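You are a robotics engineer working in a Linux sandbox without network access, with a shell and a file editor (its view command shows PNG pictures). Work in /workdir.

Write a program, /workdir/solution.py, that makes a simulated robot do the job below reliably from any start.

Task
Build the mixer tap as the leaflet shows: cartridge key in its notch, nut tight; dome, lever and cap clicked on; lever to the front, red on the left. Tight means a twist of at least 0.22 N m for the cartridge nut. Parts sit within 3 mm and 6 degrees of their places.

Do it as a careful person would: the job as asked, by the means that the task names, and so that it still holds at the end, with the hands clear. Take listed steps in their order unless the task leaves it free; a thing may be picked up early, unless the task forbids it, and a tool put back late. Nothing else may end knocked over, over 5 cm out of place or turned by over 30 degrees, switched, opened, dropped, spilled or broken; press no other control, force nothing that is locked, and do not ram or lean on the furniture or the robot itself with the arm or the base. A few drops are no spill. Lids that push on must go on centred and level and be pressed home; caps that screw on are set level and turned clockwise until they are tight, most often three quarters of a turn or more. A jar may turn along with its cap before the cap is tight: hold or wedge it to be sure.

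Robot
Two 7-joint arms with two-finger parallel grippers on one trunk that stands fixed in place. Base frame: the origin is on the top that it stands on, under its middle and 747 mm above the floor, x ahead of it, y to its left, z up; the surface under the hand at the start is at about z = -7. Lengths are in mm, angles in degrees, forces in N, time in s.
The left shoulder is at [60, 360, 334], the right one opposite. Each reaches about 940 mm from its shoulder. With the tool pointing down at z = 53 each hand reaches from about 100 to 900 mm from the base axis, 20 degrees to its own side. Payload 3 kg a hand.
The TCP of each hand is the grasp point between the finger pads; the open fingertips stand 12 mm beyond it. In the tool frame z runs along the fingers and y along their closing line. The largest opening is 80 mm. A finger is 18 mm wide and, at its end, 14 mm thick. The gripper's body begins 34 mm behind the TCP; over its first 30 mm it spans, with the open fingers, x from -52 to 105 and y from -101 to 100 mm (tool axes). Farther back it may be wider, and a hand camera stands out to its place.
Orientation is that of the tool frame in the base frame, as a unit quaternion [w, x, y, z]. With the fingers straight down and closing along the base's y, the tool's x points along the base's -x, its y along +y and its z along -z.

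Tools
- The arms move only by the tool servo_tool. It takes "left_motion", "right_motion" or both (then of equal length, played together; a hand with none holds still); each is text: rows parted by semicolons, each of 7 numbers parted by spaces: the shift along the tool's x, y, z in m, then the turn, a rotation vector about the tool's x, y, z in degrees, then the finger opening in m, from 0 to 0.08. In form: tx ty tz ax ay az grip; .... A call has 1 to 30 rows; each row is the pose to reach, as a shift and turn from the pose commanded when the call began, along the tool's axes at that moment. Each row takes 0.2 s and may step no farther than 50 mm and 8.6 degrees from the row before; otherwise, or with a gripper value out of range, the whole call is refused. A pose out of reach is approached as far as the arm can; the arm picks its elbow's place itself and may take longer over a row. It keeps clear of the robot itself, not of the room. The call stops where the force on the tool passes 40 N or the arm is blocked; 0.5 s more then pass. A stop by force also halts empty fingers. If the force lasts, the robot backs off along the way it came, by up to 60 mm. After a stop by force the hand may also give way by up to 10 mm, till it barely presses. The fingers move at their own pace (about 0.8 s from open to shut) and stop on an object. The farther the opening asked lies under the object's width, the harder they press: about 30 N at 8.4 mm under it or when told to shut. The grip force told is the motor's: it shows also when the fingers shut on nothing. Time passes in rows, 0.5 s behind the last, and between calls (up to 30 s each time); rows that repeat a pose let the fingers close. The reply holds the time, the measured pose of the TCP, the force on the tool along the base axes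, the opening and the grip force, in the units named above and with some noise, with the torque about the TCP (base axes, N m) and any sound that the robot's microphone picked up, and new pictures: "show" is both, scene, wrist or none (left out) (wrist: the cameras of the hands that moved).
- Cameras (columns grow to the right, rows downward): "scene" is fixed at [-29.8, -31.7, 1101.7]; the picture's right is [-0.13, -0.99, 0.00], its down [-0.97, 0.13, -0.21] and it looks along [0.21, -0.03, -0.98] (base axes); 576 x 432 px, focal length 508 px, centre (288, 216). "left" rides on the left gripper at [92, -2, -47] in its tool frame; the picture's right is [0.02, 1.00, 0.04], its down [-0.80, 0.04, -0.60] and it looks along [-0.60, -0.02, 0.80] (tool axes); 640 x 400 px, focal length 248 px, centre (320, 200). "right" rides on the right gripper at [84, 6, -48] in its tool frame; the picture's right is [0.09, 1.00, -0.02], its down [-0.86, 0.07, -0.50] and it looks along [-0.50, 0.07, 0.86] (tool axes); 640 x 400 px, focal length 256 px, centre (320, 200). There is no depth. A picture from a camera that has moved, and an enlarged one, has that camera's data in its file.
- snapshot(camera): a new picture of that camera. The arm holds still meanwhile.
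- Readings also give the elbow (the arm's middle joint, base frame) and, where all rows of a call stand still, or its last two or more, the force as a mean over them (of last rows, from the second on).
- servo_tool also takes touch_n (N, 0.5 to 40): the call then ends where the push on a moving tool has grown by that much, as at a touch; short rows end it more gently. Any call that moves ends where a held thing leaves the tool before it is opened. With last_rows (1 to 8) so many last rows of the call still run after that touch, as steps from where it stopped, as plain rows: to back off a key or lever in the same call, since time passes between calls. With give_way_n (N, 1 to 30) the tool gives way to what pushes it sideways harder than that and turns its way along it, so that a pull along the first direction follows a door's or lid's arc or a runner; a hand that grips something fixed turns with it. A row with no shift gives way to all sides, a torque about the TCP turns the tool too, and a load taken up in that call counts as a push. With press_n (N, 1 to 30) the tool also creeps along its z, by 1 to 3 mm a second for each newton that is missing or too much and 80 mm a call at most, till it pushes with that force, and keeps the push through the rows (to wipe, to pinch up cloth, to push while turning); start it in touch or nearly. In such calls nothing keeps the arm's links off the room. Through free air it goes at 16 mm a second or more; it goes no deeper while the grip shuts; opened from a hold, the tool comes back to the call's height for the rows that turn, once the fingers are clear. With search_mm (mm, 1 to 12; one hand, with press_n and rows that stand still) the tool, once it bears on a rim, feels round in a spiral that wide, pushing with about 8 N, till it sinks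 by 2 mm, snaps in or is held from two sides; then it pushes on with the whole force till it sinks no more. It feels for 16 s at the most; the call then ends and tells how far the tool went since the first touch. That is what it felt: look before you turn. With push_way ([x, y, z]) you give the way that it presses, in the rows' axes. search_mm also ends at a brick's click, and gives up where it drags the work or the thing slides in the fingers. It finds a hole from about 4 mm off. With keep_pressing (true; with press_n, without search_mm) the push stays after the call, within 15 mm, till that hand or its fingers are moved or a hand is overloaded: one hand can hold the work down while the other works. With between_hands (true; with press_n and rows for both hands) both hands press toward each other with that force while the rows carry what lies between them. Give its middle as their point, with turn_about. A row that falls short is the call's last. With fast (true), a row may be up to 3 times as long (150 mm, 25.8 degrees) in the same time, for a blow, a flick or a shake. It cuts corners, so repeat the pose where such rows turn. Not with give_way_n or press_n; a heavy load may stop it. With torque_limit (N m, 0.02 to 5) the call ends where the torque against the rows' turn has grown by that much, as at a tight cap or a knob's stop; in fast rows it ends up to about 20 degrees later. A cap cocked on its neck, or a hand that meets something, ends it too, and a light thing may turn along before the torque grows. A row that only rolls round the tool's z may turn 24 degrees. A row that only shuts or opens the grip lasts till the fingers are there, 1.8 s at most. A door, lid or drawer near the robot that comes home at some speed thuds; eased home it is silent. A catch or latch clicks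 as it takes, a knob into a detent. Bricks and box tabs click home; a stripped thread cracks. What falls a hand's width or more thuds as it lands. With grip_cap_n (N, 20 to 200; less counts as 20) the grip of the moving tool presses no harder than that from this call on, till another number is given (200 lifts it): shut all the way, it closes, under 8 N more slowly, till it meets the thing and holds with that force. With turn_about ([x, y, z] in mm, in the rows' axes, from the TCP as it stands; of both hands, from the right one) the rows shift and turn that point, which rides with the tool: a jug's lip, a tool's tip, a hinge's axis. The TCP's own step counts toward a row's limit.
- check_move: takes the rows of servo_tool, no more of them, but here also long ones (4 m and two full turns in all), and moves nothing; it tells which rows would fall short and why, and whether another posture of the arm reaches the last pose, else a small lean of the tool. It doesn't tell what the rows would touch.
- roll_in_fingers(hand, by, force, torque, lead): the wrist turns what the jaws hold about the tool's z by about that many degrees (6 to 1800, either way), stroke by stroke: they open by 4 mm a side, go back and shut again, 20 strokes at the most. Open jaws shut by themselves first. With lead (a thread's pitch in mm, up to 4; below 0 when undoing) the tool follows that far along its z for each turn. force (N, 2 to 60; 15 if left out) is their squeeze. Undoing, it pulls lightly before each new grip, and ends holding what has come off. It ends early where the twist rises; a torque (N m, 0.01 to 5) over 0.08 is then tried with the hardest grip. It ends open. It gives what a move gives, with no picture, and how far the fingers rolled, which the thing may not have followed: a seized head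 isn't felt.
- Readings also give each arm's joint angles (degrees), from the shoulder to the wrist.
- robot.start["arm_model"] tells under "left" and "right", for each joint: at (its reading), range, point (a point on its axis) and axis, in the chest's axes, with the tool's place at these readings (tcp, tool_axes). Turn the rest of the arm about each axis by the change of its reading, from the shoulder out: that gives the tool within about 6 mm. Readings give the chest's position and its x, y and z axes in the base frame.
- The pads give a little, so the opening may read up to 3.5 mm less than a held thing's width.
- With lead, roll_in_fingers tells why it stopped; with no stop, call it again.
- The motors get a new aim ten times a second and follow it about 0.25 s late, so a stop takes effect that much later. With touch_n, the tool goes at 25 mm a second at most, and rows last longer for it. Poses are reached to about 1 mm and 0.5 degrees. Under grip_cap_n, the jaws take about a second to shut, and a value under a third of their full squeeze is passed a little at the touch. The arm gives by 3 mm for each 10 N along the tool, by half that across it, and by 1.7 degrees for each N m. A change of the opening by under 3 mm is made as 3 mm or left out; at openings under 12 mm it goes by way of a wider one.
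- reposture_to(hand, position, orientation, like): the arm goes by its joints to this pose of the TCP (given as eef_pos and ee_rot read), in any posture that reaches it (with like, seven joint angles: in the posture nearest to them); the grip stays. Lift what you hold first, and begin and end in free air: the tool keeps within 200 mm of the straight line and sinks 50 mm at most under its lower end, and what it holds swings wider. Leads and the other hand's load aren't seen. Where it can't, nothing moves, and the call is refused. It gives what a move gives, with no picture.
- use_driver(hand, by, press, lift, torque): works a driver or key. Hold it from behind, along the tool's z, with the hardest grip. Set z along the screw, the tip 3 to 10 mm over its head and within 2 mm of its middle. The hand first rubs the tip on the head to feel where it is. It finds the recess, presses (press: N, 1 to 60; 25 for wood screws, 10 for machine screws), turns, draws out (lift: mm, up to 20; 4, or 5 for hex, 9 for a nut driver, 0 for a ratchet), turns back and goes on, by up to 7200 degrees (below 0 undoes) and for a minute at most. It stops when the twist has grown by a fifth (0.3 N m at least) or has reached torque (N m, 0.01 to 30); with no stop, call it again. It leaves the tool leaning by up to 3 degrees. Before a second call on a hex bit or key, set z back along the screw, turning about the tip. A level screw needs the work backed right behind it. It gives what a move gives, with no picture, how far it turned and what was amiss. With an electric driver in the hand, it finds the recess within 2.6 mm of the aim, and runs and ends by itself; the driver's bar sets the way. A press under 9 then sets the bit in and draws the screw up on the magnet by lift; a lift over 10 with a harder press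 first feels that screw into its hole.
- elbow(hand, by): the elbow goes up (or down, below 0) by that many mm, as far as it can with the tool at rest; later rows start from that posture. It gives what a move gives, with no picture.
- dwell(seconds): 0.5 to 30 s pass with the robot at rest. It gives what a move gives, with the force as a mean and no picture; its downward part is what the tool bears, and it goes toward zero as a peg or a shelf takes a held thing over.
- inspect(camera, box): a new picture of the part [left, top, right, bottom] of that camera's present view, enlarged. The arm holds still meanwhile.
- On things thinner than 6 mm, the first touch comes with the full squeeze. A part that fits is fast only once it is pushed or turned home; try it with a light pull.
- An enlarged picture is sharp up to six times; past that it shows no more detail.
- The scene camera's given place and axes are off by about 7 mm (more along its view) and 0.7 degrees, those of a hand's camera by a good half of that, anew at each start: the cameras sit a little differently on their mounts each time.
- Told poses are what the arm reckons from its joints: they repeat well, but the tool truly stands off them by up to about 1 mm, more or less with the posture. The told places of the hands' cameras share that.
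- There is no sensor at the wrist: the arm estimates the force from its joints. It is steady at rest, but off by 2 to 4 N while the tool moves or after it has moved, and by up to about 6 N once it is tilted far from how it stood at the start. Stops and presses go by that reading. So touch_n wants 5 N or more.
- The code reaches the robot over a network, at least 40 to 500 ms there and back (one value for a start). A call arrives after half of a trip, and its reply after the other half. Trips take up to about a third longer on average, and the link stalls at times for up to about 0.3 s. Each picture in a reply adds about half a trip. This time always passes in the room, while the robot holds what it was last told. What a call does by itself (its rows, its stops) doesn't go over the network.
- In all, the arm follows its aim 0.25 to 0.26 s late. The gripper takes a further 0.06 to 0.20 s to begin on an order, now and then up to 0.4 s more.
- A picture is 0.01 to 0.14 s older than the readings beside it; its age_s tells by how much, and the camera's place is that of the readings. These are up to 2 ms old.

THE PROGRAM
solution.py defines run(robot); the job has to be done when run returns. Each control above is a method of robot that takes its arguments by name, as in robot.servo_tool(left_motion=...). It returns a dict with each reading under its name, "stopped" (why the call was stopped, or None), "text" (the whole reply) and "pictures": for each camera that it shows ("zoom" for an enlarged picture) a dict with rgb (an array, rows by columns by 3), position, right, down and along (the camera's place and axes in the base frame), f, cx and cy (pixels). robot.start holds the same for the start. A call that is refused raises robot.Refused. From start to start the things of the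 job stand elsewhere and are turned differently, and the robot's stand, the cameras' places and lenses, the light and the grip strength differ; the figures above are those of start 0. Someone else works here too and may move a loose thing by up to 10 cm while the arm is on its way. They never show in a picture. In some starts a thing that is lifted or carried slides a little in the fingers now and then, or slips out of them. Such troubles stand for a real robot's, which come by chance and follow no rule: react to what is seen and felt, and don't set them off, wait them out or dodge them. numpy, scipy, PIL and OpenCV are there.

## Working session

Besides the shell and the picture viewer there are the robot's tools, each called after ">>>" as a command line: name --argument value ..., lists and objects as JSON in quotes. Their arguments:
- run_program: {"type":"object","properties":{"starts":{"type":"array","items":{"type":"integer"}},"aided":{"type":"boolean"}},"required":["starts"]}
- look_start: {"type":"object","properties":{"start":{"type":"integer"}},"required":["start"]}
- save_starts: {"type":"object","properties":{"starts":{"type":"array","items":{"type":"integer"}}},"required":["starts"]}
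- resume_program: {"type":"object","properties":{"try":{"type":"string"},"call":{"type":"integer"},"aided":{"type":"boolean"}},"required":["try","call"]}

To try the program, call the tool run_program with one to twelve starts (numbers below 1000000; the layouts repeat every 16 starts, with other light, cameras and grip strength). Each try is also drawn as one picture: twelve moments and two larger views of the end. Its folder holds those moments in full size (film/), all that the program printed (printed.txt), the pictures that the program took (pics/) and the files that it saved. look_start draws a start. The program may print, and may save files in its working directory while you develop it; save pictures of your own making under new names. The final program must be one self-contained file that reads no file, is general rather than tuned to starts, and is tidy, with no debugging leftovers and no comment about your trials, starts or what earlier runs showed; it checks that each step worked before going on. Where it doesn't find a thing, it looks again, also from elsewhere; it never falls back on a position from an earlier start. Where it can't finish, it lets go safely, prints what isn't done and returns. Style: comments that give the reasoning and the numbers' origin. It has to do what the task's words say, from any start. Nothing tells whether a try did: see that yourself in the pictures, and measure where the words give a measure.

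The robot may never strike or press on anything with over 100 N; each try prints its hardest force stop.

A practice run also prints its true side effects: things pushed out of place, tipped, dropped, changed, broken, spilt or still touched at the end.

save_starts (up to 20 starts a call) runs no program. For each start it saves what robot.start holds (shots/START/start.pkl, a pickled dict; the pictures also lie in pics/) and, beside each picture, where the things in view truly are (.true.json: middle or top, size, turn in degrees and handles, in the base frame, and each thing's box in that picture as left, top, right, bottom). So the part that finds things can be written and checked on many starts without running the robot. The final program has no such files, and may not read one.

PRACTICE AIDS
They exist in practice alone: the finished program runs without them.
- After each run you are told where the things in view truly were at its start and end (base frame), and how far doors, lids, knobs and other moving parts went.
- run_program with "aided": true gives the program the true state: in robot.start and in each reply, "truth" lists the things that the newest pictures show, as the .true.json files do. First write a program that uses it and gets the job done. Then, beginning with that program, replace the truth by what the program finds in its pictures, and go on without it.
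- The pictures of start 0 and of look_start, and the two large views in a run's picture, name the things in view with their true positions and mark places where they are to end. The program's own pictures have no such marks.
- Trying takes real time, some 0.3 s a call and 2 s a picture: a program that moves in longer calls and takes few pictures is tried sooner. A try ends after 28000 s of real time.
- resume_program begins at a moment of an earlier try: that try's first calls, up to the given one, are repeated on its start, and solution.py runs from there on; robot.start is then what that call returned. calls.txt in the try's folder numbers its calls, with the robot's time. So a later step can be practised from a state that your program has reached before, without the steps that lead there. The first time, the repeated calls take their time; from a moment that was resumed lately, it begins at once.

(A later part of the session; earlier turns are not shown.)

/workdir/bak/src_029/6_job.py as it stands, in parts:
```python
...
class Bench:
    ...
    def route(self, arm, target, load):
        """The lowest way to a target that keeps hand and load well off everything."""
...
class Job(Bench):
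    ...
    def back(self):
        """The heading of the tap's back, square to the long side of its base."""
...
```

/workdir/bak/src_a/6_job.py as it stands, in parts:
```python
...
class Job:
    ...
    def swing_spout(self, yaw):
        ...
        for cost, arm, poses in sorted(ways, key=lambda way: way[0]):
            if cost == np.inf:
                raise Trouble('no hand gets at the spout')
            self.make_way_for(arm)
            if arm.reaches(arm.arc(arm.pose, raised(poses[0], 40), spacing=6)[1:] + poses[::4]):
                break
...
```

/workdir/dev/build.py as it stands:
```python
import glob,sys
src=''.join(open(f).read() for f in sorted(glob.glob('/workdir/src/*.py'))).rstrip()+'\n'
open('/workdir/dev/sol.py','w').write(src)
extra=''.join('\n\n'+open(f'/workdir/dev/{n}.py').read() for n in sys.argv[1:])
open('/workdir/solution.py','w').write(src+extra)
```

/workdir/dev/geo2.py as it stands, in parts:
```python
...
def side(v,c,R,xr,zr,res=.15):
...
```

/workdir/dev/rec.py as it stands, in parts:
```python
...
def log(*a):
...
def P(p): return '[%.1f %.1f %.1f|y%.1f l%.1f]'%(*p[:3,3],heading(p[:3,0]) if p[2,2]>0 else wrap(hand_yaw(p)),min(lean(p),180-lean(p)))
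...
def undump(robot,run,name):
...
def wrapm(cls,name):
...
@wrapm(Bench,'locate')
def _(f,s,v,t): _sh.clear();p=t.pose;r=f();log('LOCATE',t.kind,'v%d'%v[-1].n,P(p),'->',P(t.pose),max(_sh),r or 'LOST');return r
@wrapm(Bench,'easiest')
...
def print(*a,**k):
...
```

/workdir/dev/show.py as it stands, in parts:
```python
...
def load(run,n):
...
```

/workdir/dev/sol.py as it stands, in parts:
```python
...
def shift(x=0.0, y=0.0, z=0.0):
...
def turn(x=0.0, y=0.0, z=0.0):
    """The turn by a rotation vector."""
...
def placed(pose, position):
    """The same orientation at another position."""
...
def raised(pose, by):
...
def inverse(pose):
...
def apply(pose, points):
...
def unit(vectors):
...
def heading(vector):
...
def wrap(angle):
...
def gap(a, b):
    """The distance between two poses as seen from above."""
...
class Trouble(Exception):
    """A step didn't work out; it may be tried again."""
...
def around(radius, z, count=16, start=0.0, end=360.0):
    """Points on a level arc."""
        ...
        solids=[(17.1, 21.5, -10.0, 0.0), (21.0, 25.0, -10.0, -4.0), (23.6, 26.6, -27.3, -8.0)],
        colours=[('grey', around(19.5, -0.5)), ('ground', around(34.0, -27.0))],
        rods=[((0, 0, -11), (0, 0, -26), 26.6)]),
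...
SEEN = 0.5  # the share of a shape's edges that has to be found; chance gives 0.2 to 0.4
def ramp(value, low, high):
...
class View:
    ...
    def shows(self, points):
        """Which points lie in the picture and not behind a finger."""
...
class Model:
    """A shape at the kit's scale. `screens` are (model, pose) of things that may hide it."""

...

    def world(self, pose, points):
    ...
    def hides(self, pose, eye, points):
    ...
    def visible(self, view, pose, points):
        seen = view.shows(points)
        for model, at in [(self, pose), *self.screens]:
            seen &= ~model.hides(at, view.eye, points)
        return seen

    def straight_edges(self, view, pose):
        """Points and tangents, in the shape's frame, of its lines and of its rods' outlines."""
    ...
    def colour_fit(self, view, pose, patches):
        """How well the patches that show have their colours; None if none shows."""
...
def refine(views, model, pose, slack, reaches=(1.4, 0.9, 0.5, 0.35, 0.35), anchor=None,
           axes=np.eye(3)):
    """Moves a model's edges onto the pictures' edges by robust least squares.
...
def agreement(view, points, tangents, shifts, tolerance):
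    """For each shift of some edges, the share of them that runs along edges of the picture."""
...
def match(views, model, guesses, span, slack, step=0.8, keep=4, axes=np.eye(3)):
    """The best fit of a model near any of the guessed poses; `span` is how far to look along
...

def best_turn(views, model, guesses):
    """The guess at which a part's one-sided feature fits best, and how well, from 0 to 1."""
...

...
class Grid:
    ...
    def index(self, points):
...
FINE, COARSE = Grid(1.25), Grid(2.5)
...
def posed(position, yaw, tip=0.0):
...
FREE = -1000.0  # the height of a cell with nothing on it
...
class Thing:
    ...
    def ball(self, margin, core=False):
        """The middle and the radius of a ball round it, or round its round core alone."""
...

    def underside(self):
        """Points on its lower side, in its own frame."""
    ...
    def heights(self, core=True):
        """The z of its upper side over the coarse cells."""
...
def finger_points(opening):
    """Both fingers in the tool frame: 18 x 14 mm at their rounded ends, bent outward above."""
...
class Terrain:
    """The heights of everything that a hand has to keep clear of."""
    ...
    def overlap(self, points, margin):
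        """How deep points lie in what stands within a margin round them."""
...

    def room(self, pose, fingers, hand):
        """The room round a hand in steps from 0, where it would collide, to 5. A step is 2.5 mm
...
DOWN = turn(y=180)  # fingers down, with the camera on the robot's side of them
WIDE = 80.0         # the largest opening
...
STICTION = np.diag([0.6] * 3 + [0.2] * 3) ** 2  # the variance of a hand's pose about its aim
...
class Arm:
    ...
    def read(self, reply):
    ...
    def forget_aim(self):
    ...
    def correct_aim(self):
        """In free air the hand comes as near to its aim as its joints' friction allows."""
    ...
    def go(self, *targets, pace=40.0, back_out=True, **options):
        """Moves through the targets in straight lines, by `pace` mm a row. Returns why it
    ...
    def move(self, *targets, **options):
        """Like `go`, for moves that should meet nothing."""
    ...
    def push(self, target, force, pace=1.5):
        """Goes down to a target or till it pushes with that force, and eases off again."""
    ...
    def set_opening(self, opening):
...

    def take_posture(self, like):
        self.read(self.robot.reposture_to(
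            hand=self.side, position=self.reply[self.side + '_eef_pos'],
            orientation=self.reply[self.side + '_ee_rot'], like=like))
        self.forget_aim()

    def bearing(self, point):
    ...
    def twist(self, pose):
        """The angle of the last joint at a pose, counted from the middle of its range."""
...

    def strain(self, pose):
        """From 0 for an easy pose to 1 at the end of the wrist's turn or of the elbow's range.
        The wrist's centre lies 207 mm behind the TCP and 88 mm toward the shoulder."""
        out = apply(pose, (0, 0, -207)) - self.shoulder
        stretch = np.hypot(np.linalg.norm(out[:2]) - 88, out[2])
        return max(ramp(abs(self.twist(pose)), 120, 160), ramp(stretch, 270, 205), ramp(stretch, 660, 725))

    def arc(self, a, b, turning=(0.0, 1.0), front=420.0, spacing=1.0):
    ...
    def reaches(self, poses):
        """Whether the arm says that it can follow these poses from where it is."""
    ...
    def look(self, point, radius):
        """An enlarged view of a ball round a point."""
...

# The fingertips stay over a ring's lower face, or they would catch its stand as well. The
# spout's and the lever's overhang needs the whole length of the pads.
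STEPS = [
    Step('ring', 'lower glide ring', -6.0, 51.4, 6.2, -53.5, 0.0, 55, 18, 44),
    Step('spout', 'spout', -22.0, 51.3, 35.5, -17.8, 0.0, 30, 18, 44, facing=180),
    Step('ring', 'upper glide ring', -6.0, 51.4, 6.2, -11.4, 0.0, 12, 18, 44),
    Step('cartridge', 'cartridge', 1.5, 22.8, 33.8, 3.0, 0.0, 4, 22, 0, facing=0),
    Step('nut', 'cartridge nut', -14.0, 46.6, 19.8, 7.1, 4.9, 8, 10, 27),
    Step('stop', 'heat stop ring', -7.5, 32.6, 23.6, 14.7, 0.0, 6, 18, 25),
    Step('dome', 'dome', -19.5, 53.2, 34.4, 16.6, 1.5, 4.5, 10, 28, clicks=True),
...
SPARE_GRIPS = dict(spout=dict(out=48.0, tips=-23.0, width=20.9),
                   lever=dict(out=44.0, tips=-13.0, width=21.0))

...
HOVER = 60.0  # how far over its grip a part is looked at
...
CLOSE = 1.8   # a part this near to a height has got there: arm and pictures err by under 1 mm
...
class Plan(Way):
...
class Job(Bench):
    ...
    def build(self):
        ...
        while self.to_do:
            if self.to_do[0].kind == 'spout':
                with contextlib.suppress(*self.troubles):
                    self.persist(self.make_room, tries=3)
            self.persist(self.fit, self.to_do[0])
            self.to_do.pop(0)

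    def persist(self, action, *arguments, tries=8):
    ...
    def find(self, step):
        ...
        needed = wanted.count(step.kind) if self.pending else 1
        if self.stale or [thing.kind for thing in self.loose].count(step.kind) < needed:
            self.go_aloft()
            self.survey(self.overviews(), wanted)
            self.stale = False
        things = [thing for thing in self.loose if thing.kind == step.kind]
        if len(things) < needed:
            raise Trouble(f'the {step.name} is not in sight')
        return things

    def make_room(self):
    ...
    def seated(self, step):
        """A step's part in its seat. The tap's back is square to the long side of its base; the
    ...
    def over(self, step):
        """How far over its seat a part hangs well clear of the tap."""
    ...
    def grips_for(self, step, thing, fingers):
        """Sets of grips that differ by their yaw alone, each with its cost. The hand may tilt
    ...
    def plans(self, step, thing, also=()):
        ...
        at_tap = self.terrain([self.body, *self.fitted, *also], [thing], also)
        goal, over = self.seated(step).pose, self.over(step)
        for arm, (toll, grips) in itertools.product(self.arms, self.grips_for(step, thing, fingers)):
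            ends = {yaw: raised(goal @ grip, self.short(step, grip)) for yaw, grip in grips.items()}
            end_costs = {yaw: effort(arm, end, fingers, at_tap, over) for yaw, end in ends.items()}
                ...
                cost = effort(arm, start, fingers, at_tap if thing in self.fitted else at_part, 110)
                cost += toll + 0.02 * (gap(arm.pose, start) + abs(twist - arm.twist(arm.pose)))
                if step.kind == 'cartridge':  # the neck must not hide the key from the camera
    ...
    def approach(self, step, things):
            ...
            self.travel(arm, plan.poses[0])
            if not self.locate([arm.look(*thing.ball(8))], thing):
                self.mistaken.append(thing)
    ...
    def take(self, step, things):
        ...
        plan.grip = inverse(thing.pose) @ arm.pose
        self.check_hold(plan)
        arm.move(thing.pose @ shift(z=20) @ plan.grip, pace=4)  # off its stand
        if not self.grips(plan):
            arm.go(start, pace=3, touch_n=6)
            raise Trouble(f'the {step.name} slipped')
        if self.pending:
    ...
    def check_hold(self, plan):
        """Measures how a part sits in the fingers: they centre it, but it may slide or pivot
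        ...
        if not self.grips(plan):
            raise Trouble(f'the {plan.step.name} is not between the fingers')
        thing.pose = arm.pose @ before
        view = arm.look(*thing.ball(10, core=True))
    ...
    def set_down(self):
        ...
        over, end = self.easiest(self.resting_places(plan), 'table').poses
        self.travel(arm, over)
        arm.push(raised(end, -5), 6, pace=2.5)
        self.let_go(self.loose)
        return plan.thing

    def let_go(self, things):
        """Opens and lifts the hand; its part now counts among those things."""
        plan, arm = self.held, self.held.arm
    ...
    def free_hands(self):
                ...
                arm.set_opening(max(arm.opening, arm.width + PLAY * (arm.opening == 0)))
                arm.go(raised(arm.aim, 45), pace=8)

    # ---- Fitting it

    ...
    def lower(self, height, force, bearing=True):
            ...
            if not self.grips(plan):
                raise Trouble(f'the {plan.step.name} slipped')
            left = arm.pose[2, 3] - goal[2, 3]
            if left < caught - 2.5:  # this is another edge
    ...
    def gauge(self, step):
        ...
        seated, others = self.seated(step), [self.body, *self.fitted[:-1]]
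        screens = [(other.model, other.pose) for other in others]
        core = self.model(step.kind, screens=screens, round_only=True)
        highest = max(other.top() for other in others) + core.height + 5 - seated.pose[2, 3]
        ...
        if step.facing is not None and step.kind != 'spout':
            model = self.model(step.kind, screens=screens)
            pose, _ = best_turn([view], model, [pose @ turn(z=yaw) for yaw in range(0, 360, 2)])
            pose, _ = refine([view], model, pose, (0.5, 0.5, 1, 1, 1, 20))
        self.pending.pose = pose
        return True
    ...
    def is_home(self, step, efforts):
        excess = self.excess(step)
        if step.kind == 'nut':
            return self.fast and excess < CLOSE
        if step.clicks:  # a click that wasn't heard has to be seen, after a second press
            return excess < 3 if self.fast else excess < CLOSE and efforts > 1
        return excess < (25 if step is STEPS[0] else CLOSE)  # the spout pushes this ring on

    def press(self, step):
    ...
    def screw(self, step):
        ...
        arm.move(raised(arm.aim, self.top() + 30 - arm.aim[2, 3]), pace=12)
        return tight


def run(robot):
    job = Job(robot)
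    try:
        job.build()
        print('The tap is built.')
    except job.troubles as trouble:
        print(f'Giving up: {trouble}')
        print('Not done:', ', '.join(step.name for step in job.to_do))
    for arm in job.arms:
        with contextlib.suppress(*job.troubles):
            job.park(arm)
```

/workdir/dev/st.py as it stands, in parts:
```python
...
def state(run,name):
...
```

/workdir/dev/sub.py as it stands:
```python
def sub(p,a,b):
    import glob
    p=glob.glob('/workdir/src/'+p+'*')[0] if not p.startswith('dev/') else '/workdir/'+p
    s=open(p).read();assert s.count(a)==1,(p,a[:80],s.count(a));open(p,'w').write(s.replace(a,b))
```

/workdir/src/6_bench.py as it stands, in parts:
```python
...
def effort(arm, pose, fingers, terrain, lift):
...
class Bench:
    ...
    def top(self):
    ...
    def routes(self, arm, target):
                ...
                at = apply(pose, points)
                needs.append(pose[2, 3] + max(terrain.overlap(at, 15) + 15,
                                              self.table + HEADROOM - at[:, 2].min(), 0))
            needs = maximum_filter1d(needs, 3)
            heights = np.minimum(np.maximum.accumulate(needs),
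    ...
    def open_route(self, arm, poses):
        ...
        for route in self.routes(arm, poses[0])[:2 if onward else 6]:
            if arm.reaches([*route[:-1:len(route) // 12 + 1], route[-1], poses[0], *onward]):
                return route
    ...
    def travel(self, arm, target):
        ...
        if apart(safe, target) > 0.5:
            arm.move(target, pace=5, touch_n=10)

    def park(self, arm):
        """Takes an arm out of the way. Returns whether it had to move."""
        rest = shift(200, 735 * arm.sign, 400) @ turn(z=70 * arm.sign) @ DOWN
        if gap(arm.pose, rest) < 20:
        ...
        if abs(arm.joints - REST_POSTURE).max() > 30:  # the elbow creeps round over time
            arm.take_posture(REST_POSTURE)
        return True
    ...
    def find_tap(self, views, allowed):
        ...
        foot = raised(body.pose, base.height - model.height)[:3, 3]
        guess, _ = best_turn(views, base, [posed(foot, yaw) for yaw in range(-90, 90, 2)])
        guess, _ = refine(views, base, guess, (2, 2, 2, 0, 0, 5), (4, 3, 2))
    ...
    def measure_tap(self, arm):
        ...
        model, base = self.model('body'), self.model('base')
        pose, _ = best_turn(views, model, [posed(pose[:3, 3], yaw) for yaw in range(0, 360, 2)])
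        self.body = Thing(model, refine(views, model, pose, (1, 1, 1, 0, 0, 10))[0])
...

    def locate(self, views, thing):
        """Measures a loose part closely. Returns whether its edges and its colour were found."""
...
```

```bash
cd /workdir && cat > dev/t_x.py <<'E'
from st import *
import re
for run in sys.argv[1:]:
    R=run+'/../'+run;j=state(R,8);sp=j.seated(STEPS[1]);out=[]
    for l in open(f'/workdir/runs/{run}/log.txt'):
        if l.startswith(('LOCATE spout','HOLD spout','JIGGLE spout')) or (l.startswith('PLAN') and last.startswith('LOCATE spout')): print('  ',l.strip()[:120])
        if l[0]!=' ': last=l
        if l.startswith('GAUGE'):
            n=int(l.split()[2][1:]);v=load(R,n);m=sp.model;sc=[]
            for y in np.arange(-10,10.1,.5):
                p=sp.pose@turn(z=y);pts,t=m.straight_edges(v,p);pts=m.world(p,pts);s=v.shows(pts)
                sc.append(agreement(v,pts[s],t[s]@p[:3,:3].T,np.zeros((1,3)),.8)[0])
            if max(sc)>.25: out.append('%s %.1f(%.2f)'%(l.split()[1],np.argmax(sc)/2-10,max(sc)))
    print(run,'back %.1f notch %.1f'%(heading(j.base.pose[:3,0]),heading(j.body.pose[:3,0])),*out)
E
dev/py dev/t_x.py 032_start3 032_start4 034_start0 034_start12
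```

```text
   LOCATE spout v21 [49.1 -99.0 37.3|y5.7 l7.0] -> [50.2 -98.2 39.1|y9.8 l12.0] 0.67
   PLAN left 45 [49.2 -98.7 30.3|y145.1 l21.2] rel [0.7 -0.7 -8.8|y135.0 l10.0]
   HOLD spout v22 [-0.4 -0.1  0.9] [-0.1 -0.7 -0.1] 0.77 w 51.2
   HOLD spout v23 [ 0.1 -0.  -0. ] [-0.2 -0.  -0.6] 0.69 w 51.2
032_start3 back 8.2 notch 7.2 spout -2.5(0.85) ring -6.0(0.65) cartridge -3.5(0.93) nut -7.0(0.86) nut -3.0(0.34) stop -7.0(0.79) dome -3.5(0.89)
   LOCATE spout v23 [181.2 194.3 35.8|y-78.4 l9.6] -> [179.5 193.9 37.4|y-81.4 l12.7] 0.74
   LOCATE spout v24 [179.5 193.9 37.4|y-81.4 l12.7] -> [180.6 194.1 37.9|y-80.9 l13.2] 0.84
   LOCATE spout v25 [180.6 194.1 37.9|y-80.9 l13.2] -> [179.6 193.9 37.3|y-81.3 l12.9] 0.73
   LOCATE spout v26 [179.6 193.9 37.3|y-81.3 l12.9] -> [180.4 194.1 37.8|y-80.9 l13.1] 0.84
   LOCATE spout v29 [182.3 194.3 38.3|y-79.3 l12.4] -> [179.5 194.0 37.8|y-82.9 l12.7] 0.75
   LOCATE spout v30 [179.5 194.0 37.8|y-82.9 l12.7] -> [180.5 194.2 38.0|y-78.5 l13.1] 0.81
   PLAN right 12 [180.5 196.2 29.4|y-123.1 l13.1] rel [-0.0 0.0 -8.8|y-45.0 l0.0]
   HOLD spout v31 [-0.3  0.3  0. ] [ 0.1 -0.7  0.3] 0.9 w 48.8
   HOLD spout v32 [ 0. -0.  0.] [ 0.  -0.  -0.5] 0.91 w 48.8
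032_start4 back 11.2 notch 11.4 spout -0.5(0.78) ring -1.0(0.81) cartridge -1.5(0.90) nut -4.5(0.70)
   LOCATE spout v31 [206.2 -93.1 28.4|y3.2 l10.6] -> [205.2 -92.8 31.1|y5.8 l13.1] 0.9 True
   PLAN left 12 [203.3 -92.7 22.7|y5.2 l13.1] rel [0.0 0.0 -8.7|y0.0 l0.0]
   HOLD spout v32 [-0.7  0.   0.4] [-0.1 -0.4  0.3] 0.93 w 48.3
   HOLD spout v33 [ 0. -0.  0.] [-0.   0.   0.5] 0.83 w 48.3
034_start0 back -1.3 notch 0.7 ring -0.5(0.88) cartridge 0.0(0.80) nut 0.0(0.61) nut -3.0(0.84) stop -3.0(0.81) dome -3.0(0.79) dome -3.0(0.81)
   LOCATE spout v19 [392.5 176.6 30.0|y-55.5 l12.5] -> [390.7 175.6 33.1|y-58.7 l12.7] 0.72 True
   PLAN right 0 [389.9 177.4 24.7|y121.0 l12.7] rel [0.0 0.0 -8.7|y-180.0 l0.0]
   HOLD spout v20 [-0.6 -0.2  0.5] [-0.  -0.2 -0.1] 0.75 w 48.5
   HOLD spout v21 [ 0.5 -0.  -0.1] [0.  0.5 0.3] 0.79 w 48.5
034_start12 back 3.3 notch 5.6 spout 1.5(0.30) ring 3.0(0.94) cartridge 0.5(0.88) cartridge 1.0(0.87) nut 1.0(0.86) nut 0.5(0.91) stop -0.5(0.50) dome 1.0(0.93) dome 0.5(0.90)
```

```bash
cd /workdir && for r in 034_start0 032_start4 032_start3; do grep "^TAP" runs/$r/log.txt | tail -n1 | cut -c1-140; grep -v "  err" runs/$r/log.txt | sed -n '/^STATE 4/,/^STATE 5/p' | sed -n '/^LOWER nut/,$p' | grep -v "check_move\|view" | cut -c1-175; done
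```

```text
TAP 0.940 [ 282.96 -182.31   83.15  282.97 -182.32   83.15  282.89 -182.22   83.15] [282.9 -182.3 83.1|y0.7 l0.0] back -1.3 0.87
LOWER nut True [-0.  -0.3 -4.2] H 11.5 
 #387 s l 3 {'touch_n': 10} [282.9,-182.1,93.5] w42.9 F[-2,2,7] T[0.05,-0.05,0.17] q[21,40,48,116,-44,43,-102] 
 #388 s l 1  [282.9,-182.1,93.5] w42.9 F[-1,0,0] T[0.02,-0.08,0.16] q[21,40,48,116,-44,43,-102] 
LOWER nut True [-0.  -0.3 -1.2] H 11.5 
 #389 s l 3  [282.9,-182.1,93.5] w52.8 F[0,0,0] T[0.0,-0.1,0.17] q[21,40,48,116,-44,43,-102] 
 #390 s l 7  [282.6,-182.0,143.8] w52.8 F[0,0,-2] T[-0.18,0.08,-0.03] q[17,35,53,117,-38,47,-105] 
 #393 s l 5  [282.5,-181.8,144.9] w79.8 F[0,0,-2] T[-0.17,0.09,-0.06] q[17,35,53,117,-38,48,-105] 
GAUGE nut v46 [ 0.3 -0.2  3.6] l0.3 y0.0 0.87
 #397 s l 5  [282.5,-181.8,144.8] w52.8 F[0,0,-2] T[-0.18,0.09,-0.06] q[17,35,53,117,-38,48,-105] 
 #398 s l 11 {'touch_n': 10} [283.3,-182.0,92.1] w52.8 F[-1,-1,-1] T[-0.13,-0.27,-0.04] q[21,40,47,116,-44,43,-102] 
 #399 roll_in_fingers l 1 {'hand': 'left', 'by': 600, 'force': 30, 'lead': 1.5, 'torque': 0.4} [283.1,-182.6,89.9] w65.0 F[0,0,-1] T[-0.28,0.07,0.09] q[16,44,53,116,-51,46,-15
 #400 roll_in_fingers l 1 {'hand': 'left', 'by': 600, 'force': 30, 'lead': 1.5, 'torque': 0.4} [282.3,-182.0,89.0] w65.0 F[0,0,-2] T[-0.16,-0.13,0.06] q[33,34,35,118,-32,38,-5
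 #401 roll_in_fingers l 1 {'hand': 'left', 'by': 600, 'force': 30, 'lead': 1.5, 'torque': 0.4} [282.2,-182.0,88.7] w65.0 F[0,0,-2] T[-0.1,-0.12,0.04] q[33,34,35,118,-32,38,-58
 #402 s l 5  [282.6,-181.7,144.7] w65.0 F[0,0,-2] T[-0.18,-0.14,0.04] q[29,28,40,119,-26,42,-62] 
SCREW True
 #405 s l 5  [283.5,-181.9,144.1] w79.8 F[0,0,-2] T[-0.24,-0.18,0.07] q[29,28,40,118,-26,42,-62] 
GAUGE nut v47 [0.1 0.1 0.3] l0.1 y-0.0 0.89
STATE 5 call 406
TAP 0.947 [361.3   55.91  91.18 360.61  56.37  91.18 361.25  56.75  91.18] [361.3 56.0 91.1|y11.4 l0.0] back 11.2 0.48
LOWER nut True [-0.  -0.8 -3.9] H 11.5 
 #282 s r 3 {'touch_n': 10} [360.2,54.2,102.9] w43.6 F[1,-4,10] T[-0.13,-0.04,0.2] q[155,-50,-113,137,-90,31,40] 
 #283 s r 1  [360.2,54.2,102.9] w43.6 F[1,-3,2] T[-0.06,-0.07,0.2] q[155,-50,-113,137,-90,31,40] 
LOWER nut True [-0.  -0.8 -0.8] H 11.5 
 #284 s r 3  [359.5,55.0,102.9] w53.5 F[0,1,1] T[-0.05,-0.09,0.16] q[156,-50,-113,137,-90,31,40] 
 #285 s r 7  [359.7,54.7,152.8] w53.5 F[0,0,-2] T[0.15,-0.12,0.08] q[149,-47,-103,140,-80,33,34] 
 #288 s r 7  [360.4,56.3,152.6] w79.5 F[0,0,-1] T[-0.09,-0.03,0.04] q[157,-47,-102,130,-59,56,22] 
GAUGE nut v45 [-0.2 -0.1  4. ] l0.7 y-0.0 0.85
 #292 s r 5  [360.4,56.3,152.6] w53.5 F[1,0,-1] T[-0.11,0.0,0.05] q[157,-47,-102,130,-59,56,22] 
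 #293 s r 11 {'touch_n': 10} [360.5,56.7,101.1] w53.5 F[0,0,0] T[0.07,-0.05,0.19] q[163,-50,-110,129,-65,52,25] 
 #294 roll_in_fingers r 1 {'hand': 'right', 'by': 600, 'force': 30, 'lead': 1.5, 'torque': 0.4} [360.4,56.2,100.0] w66.7 F[0,-1,-1] T[0.09,-0.14,0.03] q[164,-48,-111,130,-64,5
 #295 roll_in_fingers r 1 {'hand': 'right', 'by': 600, 'force': 30, 'lead': 1.5, 'torque': 0.4} [360.9,56.3,98.7] w66.0 F[0,1,0] T[-0.07,0.06,0.09] q[162,-52,-109,129,-68,54,4
 #296 roll_in_fingers r 1 {'hand': 'right', 'by': 600, 'force': 30, 'lead': 1.5, 'torque': 0.4} [360.9,56.3,98.7] w65.0 F[1,-1,0] T[-0.01,0.08,0.06] q[162,-52,-109,129,-68,54,
 #297 s r 5  [360.8,56.0,152.0] w65.0 F[2,0,-1] T[-0.03,0.11,-0.16] q[157,-49,-101,130,-62,57,40] 
SCREW True
 #300 s r 5  [361.0,55.9,152.8] w79.9 F[2,0,-1] T[-0.11,0.13,-0.15] q[157,-49,-101,130,-61,58,40] 
GAUGE nut v46 [-0.4  0.1 -0. ] l0.1 y-0.0 0.9
STATE 5 call 301
TAP 0.994 [ 335.67 -150.09   93.93  335.94 -150.44   93.93  335.46 -150.7    93.93] [335.8 -150.3 93.9|y7.2 l0.0] back 8.2 0.64
LOWER nut True [-0.4 -0.4 -2.9] H 12.9 
 #226 s r 4 {'touch_n': 10} [335.5,-150.6,105.3] w45.4 F[0,0,1] T[-0.05,-0.11,0.28] q[-3,-4,43,166,10,17,-68] stopped in row 3 (right hand): the force on the tool changed by a
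LOWER nut True [-0.4 -0.4  0.9] H 12.9 
 #227 s r 3  [335.5,-150.6,105.3] w55.4 F[0,1,1] T[-0.03,-0.1,0.27] q[-3,-4,43,166,10,17,-68] 
 #228 s r 7  [335.3,-150.5,157.1] w55.4 F[1,1,0] T[-0.05,0.01,-0.03] q[5,-18,38,165,22,30,-76] 
 #231 s r 5  [335.7,-151.2,156.8] w80.0 F[1,2,-1] T[-0.28,0.01,-0.02] q[4,-17,38,165,21,31,-76] 
GAUGE nut v36 [ 0.4 -0.5  5.9] l0.2 y0.0 0.89
 #235 s r 5  [335.7,-151.2,156.8] w55.0 F[1,2,-1] T[-0.28,0.02,-0.02] q[4,-17,38,165,21,31,-76] 
 #236 s r 11 {'touch_n': 10} [335.7,-150.2,105.4] w55.0 F[0,1,1] T[-0.16,-0.16,0.21] q[-2,-4,42,166,10,18,-68] 
 #237 roll_in_fingers r 1 {'hand': 'right', 'by': 600, 'force': 30, 'lead': 1.5, 'torque': 0.4} [335.4,-150.5,103.0] w68.5 F[1,0,1] T[-0.01,0.05,0.11] q[-9,-4,49,166,10,17,-8]
 #238 roll_in_fingers r 1 {'hand': 'right', 'by': 600, 'force': 30, 'lead': 1.5, 'torque': 0.4} [335.7,-150.8,103.9] w68.5 F[1,2,-1] T[-0.12,0.02,0.03] q[-37,-12,84,164,38,21,
 #239 roll_in_fingers r 1 {'hand': 'right', 'by': 600, 'force': 30, 'lead': 1.5, 'torque': 0.4} [335.2,-150.3,103.7] w45.4 F[0,-1,3] T[-0.12,0.11,0.19] q[-19,-5,60,166,16,17,6
 #240 roll_in_fingers r 1 {'hand': 'right', 'by': 600, 'force': 30, 'lead': 1.5, 'torque': 0.4} [335.1,-150.2,103.9] w68.2 F[1,1,2] T[-0.01,-0.13,0.11] q[-19,-5,60,166,15,18,6
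 #241 s r 5  [335.5,-150.2,156.7] w68.2 F[2,2,1] T[-0.14,0.11,0.03] q[-6,-21,51,164,30,33,56] stops so far: 1, the hardest at 44 N
SCREW True
 #244 s r 5  [335.6,-149.9,156.5] w80.0 F[2,1,1] T[-0.18,0.08,0.06] q[-6,-20,51,164,30,32,56] stops so far: 1, the hardest at 44 N
GAUGE nut v37 [-0.5  0.4  0.4] l0.6 y0.0 0.88
STATE 5 call 245
```

```bash
cd /workdir && cat > /tmp/e.py <<'E'
from sub import sub
sub('2',"('grey', around(19.5, -0.5))","('grey', around(19.5, 0.0))")
sub('7',"'lower glide ring', -6.0","'lower glide ring', -5.0")
sub('7',"'upper glide ring', -6.0","'upper glide ring', -5.0")
sub('7',"'heat stop ring', -7.5","'heat stop ring', -6.6")
sub('7',"# The fingertips stay over a ring's lower face, or they would catch its stand as well. The\n# spout's and the lever's overhang needs the whole length of the pads.",
"# The fingertips stay 1.2 mm over a ring's lower face, lest they catch its stand as well. The\n# spout's and the lever's overhang needs the whole length of the pads.")
sub('7',"tips=-13.0, width=21.0","tips=-13.0, width=22.7")
# terrain as a screen
sub('4','''    def room(self, pose, fingers, hand):''','''    def hides(self, eye, points):
        way = points[:, None] + (eye - points)[:, None] * np.linspace(0.02, 0.9, 50)[:, None]
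        return np.any(self.heights[COARSE.index(way)] > way[..., 2], axis=1)

    def room(self, pose, fingers, hand):''')
sub('4','''    def underside(self):''','''    def hides(self, eye, points):
        return self.model.hides(self.pose, eye, points)

    def underside(self):''')
sub('3','`screens` are (model, pose) of things that may hide it.','`screens` are what may hide it.')
sub('3','''        seen = view.shows(points)
        for model, at in [(self, pose), *self.screens]:
            seen &= ~model.hides(at, view.eye, points)
''','''        seen = view.shows(points) & ~self.hides(pose, view.eye, points)
        for screen in self.screens:
            seen &= ~screen.hides(view.eye, points)
''')
sub('7','''        screens = [(other.model, other.pose) for other in others]
        core = self.model(step.kind, screens=screens, round_only=True)''','''        core = self.model(step.kind, screens=others, round_only=True)''')
sub('7','''            model = self.model(step.kind, screens=screens)
            pose, _ = best_turn([view], model, [pose @ turn(z=yaw) for yaw in range(0, 360, 2)])
            pose, _ = refine([view], model, pose, (0.5, 0.5, 1, 1, 1, 20))
''','''            model = self.model(step.kind, screens=others)
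            right, best = (best_turn([view], model, turned(pose, span)) for span in (20, 180))
            pose = best[0] if best[1] > right[1] + 0.15 else right[0]  # a near tie tells nothing
            pose, _ = refine([view], model, pose, (0.5, 0.5, 1, 1, 1, 20))
''')
sub('3','''def best_turn(views''','''def turned(pose, span=180):
    """A pose turned about its own z in small steps, up to that far either way."""
    return [pose @ turn(z=yaw) for yaw in range(-span, span + 1, 2)]


def best_turn(views''')
sub('6',"best_turn(views, model, [posed(pose[:3, 3], yaw) for yaw in range(0, 360, 2)])","best_turn(views, model, turned(pose))")
sub('6',"best_turn(views, base, [posed(foot, yaw) for yaw in range(-90, 90, 2)])","best_turn(views, base, turned(shift(*foot), 90))")
s=open('/workdir/src/6_bench.py').read();i=s.index('    def locate(')
s=s[:i]+'''    def locate(self, view, thing):
        """Measures a loose part closely. Returns whether its edges and its colour were found."""
        screens = [Terrain([other.heights() for other in self.things() if other is not thing], FREE)]
        model, core = (self.model(thing.kind, screens=screens, round_only=only) for only in (False, True))

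        def fit(middle, tilts, span, tilt=5):
            guesses = [middle @ turn(y=y) @ turn(x) for x in tilts for y in tilts]
            return match([view], core, guesses, span, (*span, tilt, tilt, 0), 1 + span[0] / 20, 8)

        def fits():
            """The likelier places come first; one view can hardly tell a small part's height."""
            position, yaw = thing.pose[:3, 3], heading(thing.pose[:3, 0])
            if position[2] < self.table + model.height + 4 and thing.kind != 'spout':
                yield fit(posed((*position[:2], self.table + model.height), yaw), [0], (8, 8, 0.5), 1)
            yield fit(thing.pose, (-4, 0, 4), (5, 5, 7))
            upright = posed(position, yaw, 10 * (thing.kind == 'spout'))
            yield fit(upright, [0], (16, 16, 22))
            yield fit(upright, range(-16, 17, 4), (5, 5, 7))

        pose, bar = None, SEEN
        for found, share in fits():
            if share > bar and found[2, 3] > self.table + model.height - 3:
                pose, bar = found, share + 0.08
            if bar > 0.78:
                break
        if pose is None or (model.colour_fit(view, pose, model.shape.colours[:1]) or 0) < 0.33:
            return False
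        if model.shape.marks:
            pose, _ = best_turn([view], model, turned(pose))
            tilt = 2 if model.shape.limb else 0.5
            pose, _ = refine([view], model, pose, (0.5, 0.5, 0.5, tilt, tilt, 20))
        thing.pose = pose
        return True


'''
open('/workdir/src/6_bench.py','w').write(s)
sub('7',"self.locate([arm.look(*thing.ball(8))], thing)","self.locate(arm.look(*thing.ball(8)), thing)")
sub('7','''                cost += toll + 0.02''','''                if cost == np.inf:
                    continue
                cost += 60 * at_part.hides((poses[0] @ arm.mount)[:3, 3], rim).mean()
                cost += toll + 0.02''')
sub('7','''        goal, over = self.seated(step).pose, self.over(step)
''','''        goal, over = self.seated(step).pose, self.over(step)
        rim = apply(thing.pose, around(thing.model.radius, 0, 8))
''')
# take: width only; picture before setting down
sub('7','''        self.check_hold(plan)
        arm.move(thing.pose @ shift(z=20)''','''        if not self.grips(plan):
            raise Trouble(f'the {step.name} is not between the fingers')
        arm.move(thing.pose @ shift(z=20)''')
sub('7','''            raise Trouble(f'the {plan.step.name} is not between the fingers')
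        thing.pose = arm.pose @ before''','''            raise Trouble(f'the {plan.step.name} slipped')
        thing.pose = arm.pose @ before''')
sub('7','''        self.travel(arm, over)
        arm.push(raised(end, -5), 6, pace=2.5)
''','''        self.travel(arm, over)
        place = end @ inverse(plan.grip)
        with contextlib.suppress(Trouble):  # it has to go down however it sits in the fingers
            self.check_hold(plan)
        arm.move(raised(place @ plan.grip, 30), pace=4, touch_n=8)
        arm.push(raised(place @ plan.grip, -5), 6, pace=2.5)
''')
sub('7','''        if step.kind == 'nut':
            return self.fast and excess < CLOSE
        if step.clicks:  # a click that wasn't heard has to be seen, after a second press
            return excess < 3 if self.fast else excess < CLOSE and efforts > 1
        return excess < (25 if step is STEPS[0] else CLOSE)  # the spout pushes this ring on
''','''        if self.fast or step.kind == 'nut':
            return self.fast and excess < 3
        if step.clicks:  # a click that wasn't heard has to be seen, after a second press
            return excess < CLOSE and efforts > 1
        if step is STEPS[0]:  # the spout pushes this ring on
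            return excess < 25
        return excess < (3 if efforts > 1 else CLOSE)
''')
sub('7','''        if self.stale or [thing.kind for thing in self.loose].count(step.kind) < needed:
            self.go_aloft()
            self.survey(self.overviews(), wanted)
            self.stale = False
        things = [thing for thing in self.loose if thing.kind == step.kind]
        if len(things) < needed:
            raise Trouble(f'the {step.name} is not in sight')
        return things
''','''        for _ in LOOKOUTS:
            if self.stale or [thing.kind for thing in self.loose].count(step.kind) < needed:
                self.go_aloft()
                self.survey(self.overviews(), wanted)
                self.stale = False
        things = [thing for thing in self.loose if thing.kind == step.kind]
        if len(things) < needed:
            raise Trouble(f'the {step.name} is not in sight')
        return things
''')
# spout centring
sub('7','''            if self.to_do[0].kind == 'spout':
                with contextlib.suppress(*self.troubles):
                    self.persist(self.make_room, tries=3)
            self.persist(self.fit, self.to_do[0])
''','''            chore = dict(spout=self.make_room, stop=self.centre_spout).get(self.to_do[0].kind)
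            if chore:
                try:
                    self.persist(chore, tries=3)
                except self.troubles as trouble:
                    print(f'Going on, though {trouble}')
            self.persist(self.fit, self.to_do[0])
''')
sub('7','''        return tight

''','''        return tight

    def centre_spout(self):
        """The nut may drag the spout round by a few degrees. Fingers that shut on the place
        where its tube belongs swing it back."""
        spout, step = self.fitted[1], replace(STEPS[1], out=72.0, tips=-12.0, width=20.9)
        terrain, fingers, ways = self.terrain(without=[spout]), finger_points(WIDE), []
        for arm, (toll, grips) in itertools.product(self.arms, self.grips_for(step, spout, fingers)):
            for grip in grips.values():
                pose = self.trued(arm, spout.pose @ grip)
                cost = toll + effort(arm, pose, fingers, terrain, HOVER) + 0.02 * gap(arm.pose, pose)
                ways.append(Plan(cost, arm, [raised(pose, HOVER), pose], step, spout, grip, None))
        plan = self.easiest(ways, 'spout')
        arm, (over, pose) = plan.arm, plan.poses
        arm.opening = WIDE
        self.travel(arm, over)
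        arm.move(pose, pace=5, touch_n=8)
        arm.set_opening(45)
        for opening in range(41, 16, -4):  # by small steps, so as not to fling it
            arm.set_opening(opening)
        if not self.grips(plan):
            raise Trouble('the spout does not point to the front')
        arm.set_opening(WIDE)
        arm.move(over, pace=12)

''')
# wrist bend, elbow
sub('5','''    def strain(self, pose):
        """From 0 for an easy pose to 1 at the end of the wrist's turn or of the elbow's range.
        The wrist's centre lies 207 mm behind the TCP and 88 mm toward the shoulder."""
        out = apply(pose, (0, 0, -207)) - self.shoulder
        stretch = np.hypot(np.linalg.norm(out[:2]) - 88, out[2])
        return max(ramp(abs(self.twist(pose)), 120, 160), ramp(stretch, 270, 205), ramp(stretch, 660, 725))
''','''    def posture(self, pose):
        """How far the wrist is from the shoulder, and how far it is bent with the elbow on top.
        From the arm's model: the wrist's centre lies 207 mm behind the TCP and 88 mm toward the
        shoulder; upper arm and forearm span 327 and 393 mm, the latter 12 degrees off its axis."""
        way = apply(pose, (0, 0, -207)) - self.shoulder
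        wrist = np.linalg.norm(way[:2]) - 88, way[2]
        stretch = np.hypot(*wrist)
        corner = np.arccos(min((393 ** 2 + stretch ** 2 - 327 ** 2) / (2 * 393 * stretch), 1))
        forearm = heading(wrist) - np.degrees(corner) - 12
        return stretch, forearm - heading((pose[:2, 2] @ unit(way[:2]), pose[2, 2]))

    def strain(self, pose):
        """From 0 for an easy pose to 1 at the end of the wrist's or of the elbow's range."""
        stretch, bend = self.posture(pose)
        return max(ramp(abs(self.twist(pose)), 120, 160), ramp(bend, 5, -25),
                   ramp(stretch, 270, 205), ramp(stretch, 660, 725))
''')
sub('6','''                needs.append(pose[2, 3] + max(terrain.overlap(at, 15) + 15,
                                              self.table + HEADROOM - at[:, 2].min(), 0))
''','''                lift = max(terrain.overlap(at, 15) + 15, self.table + HEADROOM - at[:, 2].min(), 0)
                while lift < 250 and arm.posture(raised(pose, lift))[1] < 12:
                    lift += 15  # a wrist that turns while it is straight may flip over
                needs.append(pose[2, 3] + lift)
''')
sub('6','''            if arm.reaches([*route[:-1:len(route) // 12 + 1], route[-1], poses[0], *onward]):''',
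'''            stride = len(route) // max(27 - len(onward), 4) + 1  # a call takes 30 rows
            if arm.reaches([*route[:-1:stride], route[-1], poses[0], *onward]):''')
sub('6','''            arm.move(target, pace=5, touch_n=10)

''','''            arm.move(target, pace=5, touch_n=10)
        if self.body and gap(target, self.body.pose) < 45:
            arm.raise_elbow()  # the arm's small errors only repeat in the same posture

''')
sub('6',"arm.take_posture(REST_POSTURE)","arm.take_posture(rest, REST_POSTURE)")
sub('5','''    def take_posture(self, like):
        self.read(self.robot.reposture_to(
            hand=self.side, position=self.reply[self.side + '_eef_pos'],
            orientation=self.reply[self.side + '_ee_rot'], like=like))
        self.forget_aim()
''','''    def take_posture(self, pose, like):
        *xyz, w = Rotation.from_matrix(pose[:3, :3]).as_quat().tolist()
        self.read(self.robot.reposture_to(hand=self.side, position=pose[:3, 3].tolist(),
                                          orientation=[w, *xyz], like=like))
        self.forget_aim()

    def raise_elbow(self):
        """Brings the elbow back on top, if it has crept far round to one side."""
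        elbow = self.reply[self.side + '_elbow'] - self.shoulder
        if abs(apply(turn(z=-self.bearing(self.pose[:3, 3])), elbow)[1]) > 110:
            self.read(self.robot.elbow(hand=self.side, by=300))
            self.doubt += STICTION
            self.correct_aim()

    def unflip(self):
        """A wrist that has flipped over can't follow rows far; it is righted on the way up."""
        if self.joints[5] < 0 and abs(self.joints[4]) > 90:
            self.go(raised(self.aim, 150), back_out=False)
            bearing = self.bearing(self.pose[:3, 3])
            upright = placed(turn(z=bearing) @ DOWN, (*self.pose[:2, 3], 400))
            self.take_posture(upright, [-self.sign * bearing, -29, 0, 137, 0, 71, 0])
''')
sub('7','''                arm.go(raised(arm.aim, 45), pace=8)
''','''                arm.go(raised(arm.aim, 45), pace=8)
            arm.unflip()
''')
E
dev/py /tmp/e.py && cat > dev/x1.py <<'E'
def run(robot):
    job=undump(robot,'034_start2/../034_start2',1)
    arm=job.arms[0];print(arm.joints,P(arm.pose));arm.unflip();print(arm.joints,P(arm.pose))
    job.park(arm)
E
python3 dev/build.py rec x1 guard
```

```text
(no output)
```

>>> resume_program --try "034_start2" --call 159

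```text
start 2: the program ran to its end; ended at 293 s after 6 calls; force stops 0; side effects: none; picture: runs/035_start2/film.png
truly, at the start (base frame, mm): glide ring middle [144.0, 197.0, 12.0], turned 117.0 degrees; swivel spout middle [380.0, 102.0, 14.0], turned 28.0 degrees; glide ring middle [168.0, 128.0, 12.0], turned 119.0 degrees; mixer cartridge middle [198.0, -442.0, 22.0], turned 63.0 degrees; heat stop ring middle [190.0, 58.0, 13.0], turned 44.0 degrees; cartridge nut middle [269.0, -197.0, 0.0], turned -160.0 degrees; dome cover middle [443.0, -161.0, 5.0], turned 159.0 degrees; mixer lever middle [387.0, -352.0, 8.0], turned 52.0 degrees; red and blue index cap middle [278.0, -61.0, -2.0], turned 20.0 degrees; leaflet middle [624.0, 17.0, 124.0], turned -83.0 degrees; tap grease carton middle [661.0, 508.0, 11.0], turned -129.0 degrees
truly, at the end (base frame, mm): glide ring middle [144.0, 197.0, 12.0], turned 117.0 degrees; swivel spout middle [380.0, 102.0, 14.0], turned 28.0 degrees; glide ring middle [335.0, -50.0, 30.0], turned 92.0 degrees; mixer cartridge middle [198.0, -442.0, 22.0], turned 63.0 degrees; heat stop ring middle [190.0, 58.0, 13.0], turned 44.0 degrees; cartridge nut middle [269.0, -197.0, 0.0], turned -160.0 degrees; dome cover middle [443.0, -161.0, 5.0], turned 159.0 degrees; mixer lever middle [387.0, -352.0, 8.0], turned 52.0 degrees; red and blue index cap middle [369.0, 279.0, -2.0], turned -90.0 degrees
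[ -28.8   20.3   27.2  136.2 -162.8  -33.    55.3] [375.2 285.9 118.9|y-107.1 l19.5]
[ 13.3 -43.6   0.1 147.6   0.   75.9  -0.2] [374.0 285.4 400.1|y-13.6 l0.1]
```

```bash
cd /workdir && sed -i "s/'v%d'%v\[-1\].n/'v%d'%v.n/" dev/rec.py && cat >> dev/rec.py <<'E'
@wrapm(Job,'centre_spout')
def _(f,s): f();log('CENTRED',s.chosen.arm.side,round(s.chosen.cost))
E
python3 dev/build.py && cat > dev/t_loc.py <<'E'
from st import *
import re,time
for f in sorted(glob.glob('/workdir/runs/%s/log.txt'%sys.argv[1])):
    run=f.split('/')[3];R=run+'/../'+run
    for l in open(f):
        if l.startswith('STATE'): j=state(R,l.split()[1])
        if l.startswith('LOCATE'):
            kind,n=l.split()[1],int(l.split()[2][1:]);a,b=[[float(x) for x in re.findall(r'-?[\d.]+',g)] for g in re.findall(r'\[(.*?)\]',l)]
            t=Thing(j.model(kind),posed(a[:3],a[3],a[4]*(kind=='spout')));keep=j.loose;j.loose=[o for o in keep if gap(o.pose,t.pose)>25 and o.kind!=kind]
            v=load(R,n);t0=time.time();ok=j.locate(v,t);j.loose=keep;d=t.pose[:3,3]-b[:3];dy=wrap(heading(t.pose[:3,0])-b[3])
            if not ok or np.linalg.norm(d)>.8 or abs(dy)>1.5: print(run,kind,n,ok,d.round(1),'%.1f'%dy,l.split()[-2:], '%.1fs'%(time.time()-t0))
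E
dev/py dev/t_loc.py '034_start*'
```

```text
034_start0 cap 21 True [-1.8  0.4 -2. ] -0.8 ['0.58', 'True'] 0.3s
034_start0 cap 24 True [-1.   0.2 -1.3] -0.4 ['0.6', 'True'] 0.3s
034_start0 dome 53 True [-0.6  1.  -0. ] -0.0 ['0.78', 'LOST'] 0.1s
034_start10 nut 41 False [0. 0. 0.] 0.0 ['0.08', 'LOST'] 0.8s
034_start11 dome 47 False [0. 0. 0.] 0.0 ['0.49', 'LOST'] 0.5s
034_start11 cap 60 True [1.3 1.2 2.4] -1.7 ['0.78', 'True'] 0.3s
034_start2 cap 19 True [ 6.8  0.9 12.1] 14.0 ['0.51', 'True'] 0.3s
034_start8 spout 20 False [0. 0. 0.] 0.0 ['0.09', 'LOST'] 0.6s
034_start9 lever 45 True [-0.3  0.9  1.1] -0.1 ['0.71', 'True'] 0.3s
```

```bash
cd /workdir && python3 dev/build.py rec guard && cat > dev/sum.sh <<'E'
#!/bin/bash
for f in /workdir/runs/$1_start*/log.txt; do echo "== $(basename $(dirname $f))"; grep -v "^ \|^LOWER\|^STATE\|^TAP" $f | grep -B${B:-1} "^TROUBLE" | grep -v "^--" | cut -c1-${W:-125} | head -n ${N:-12}; done
E
chmod +x dev/sum.sh
```

```text
(no output)
```

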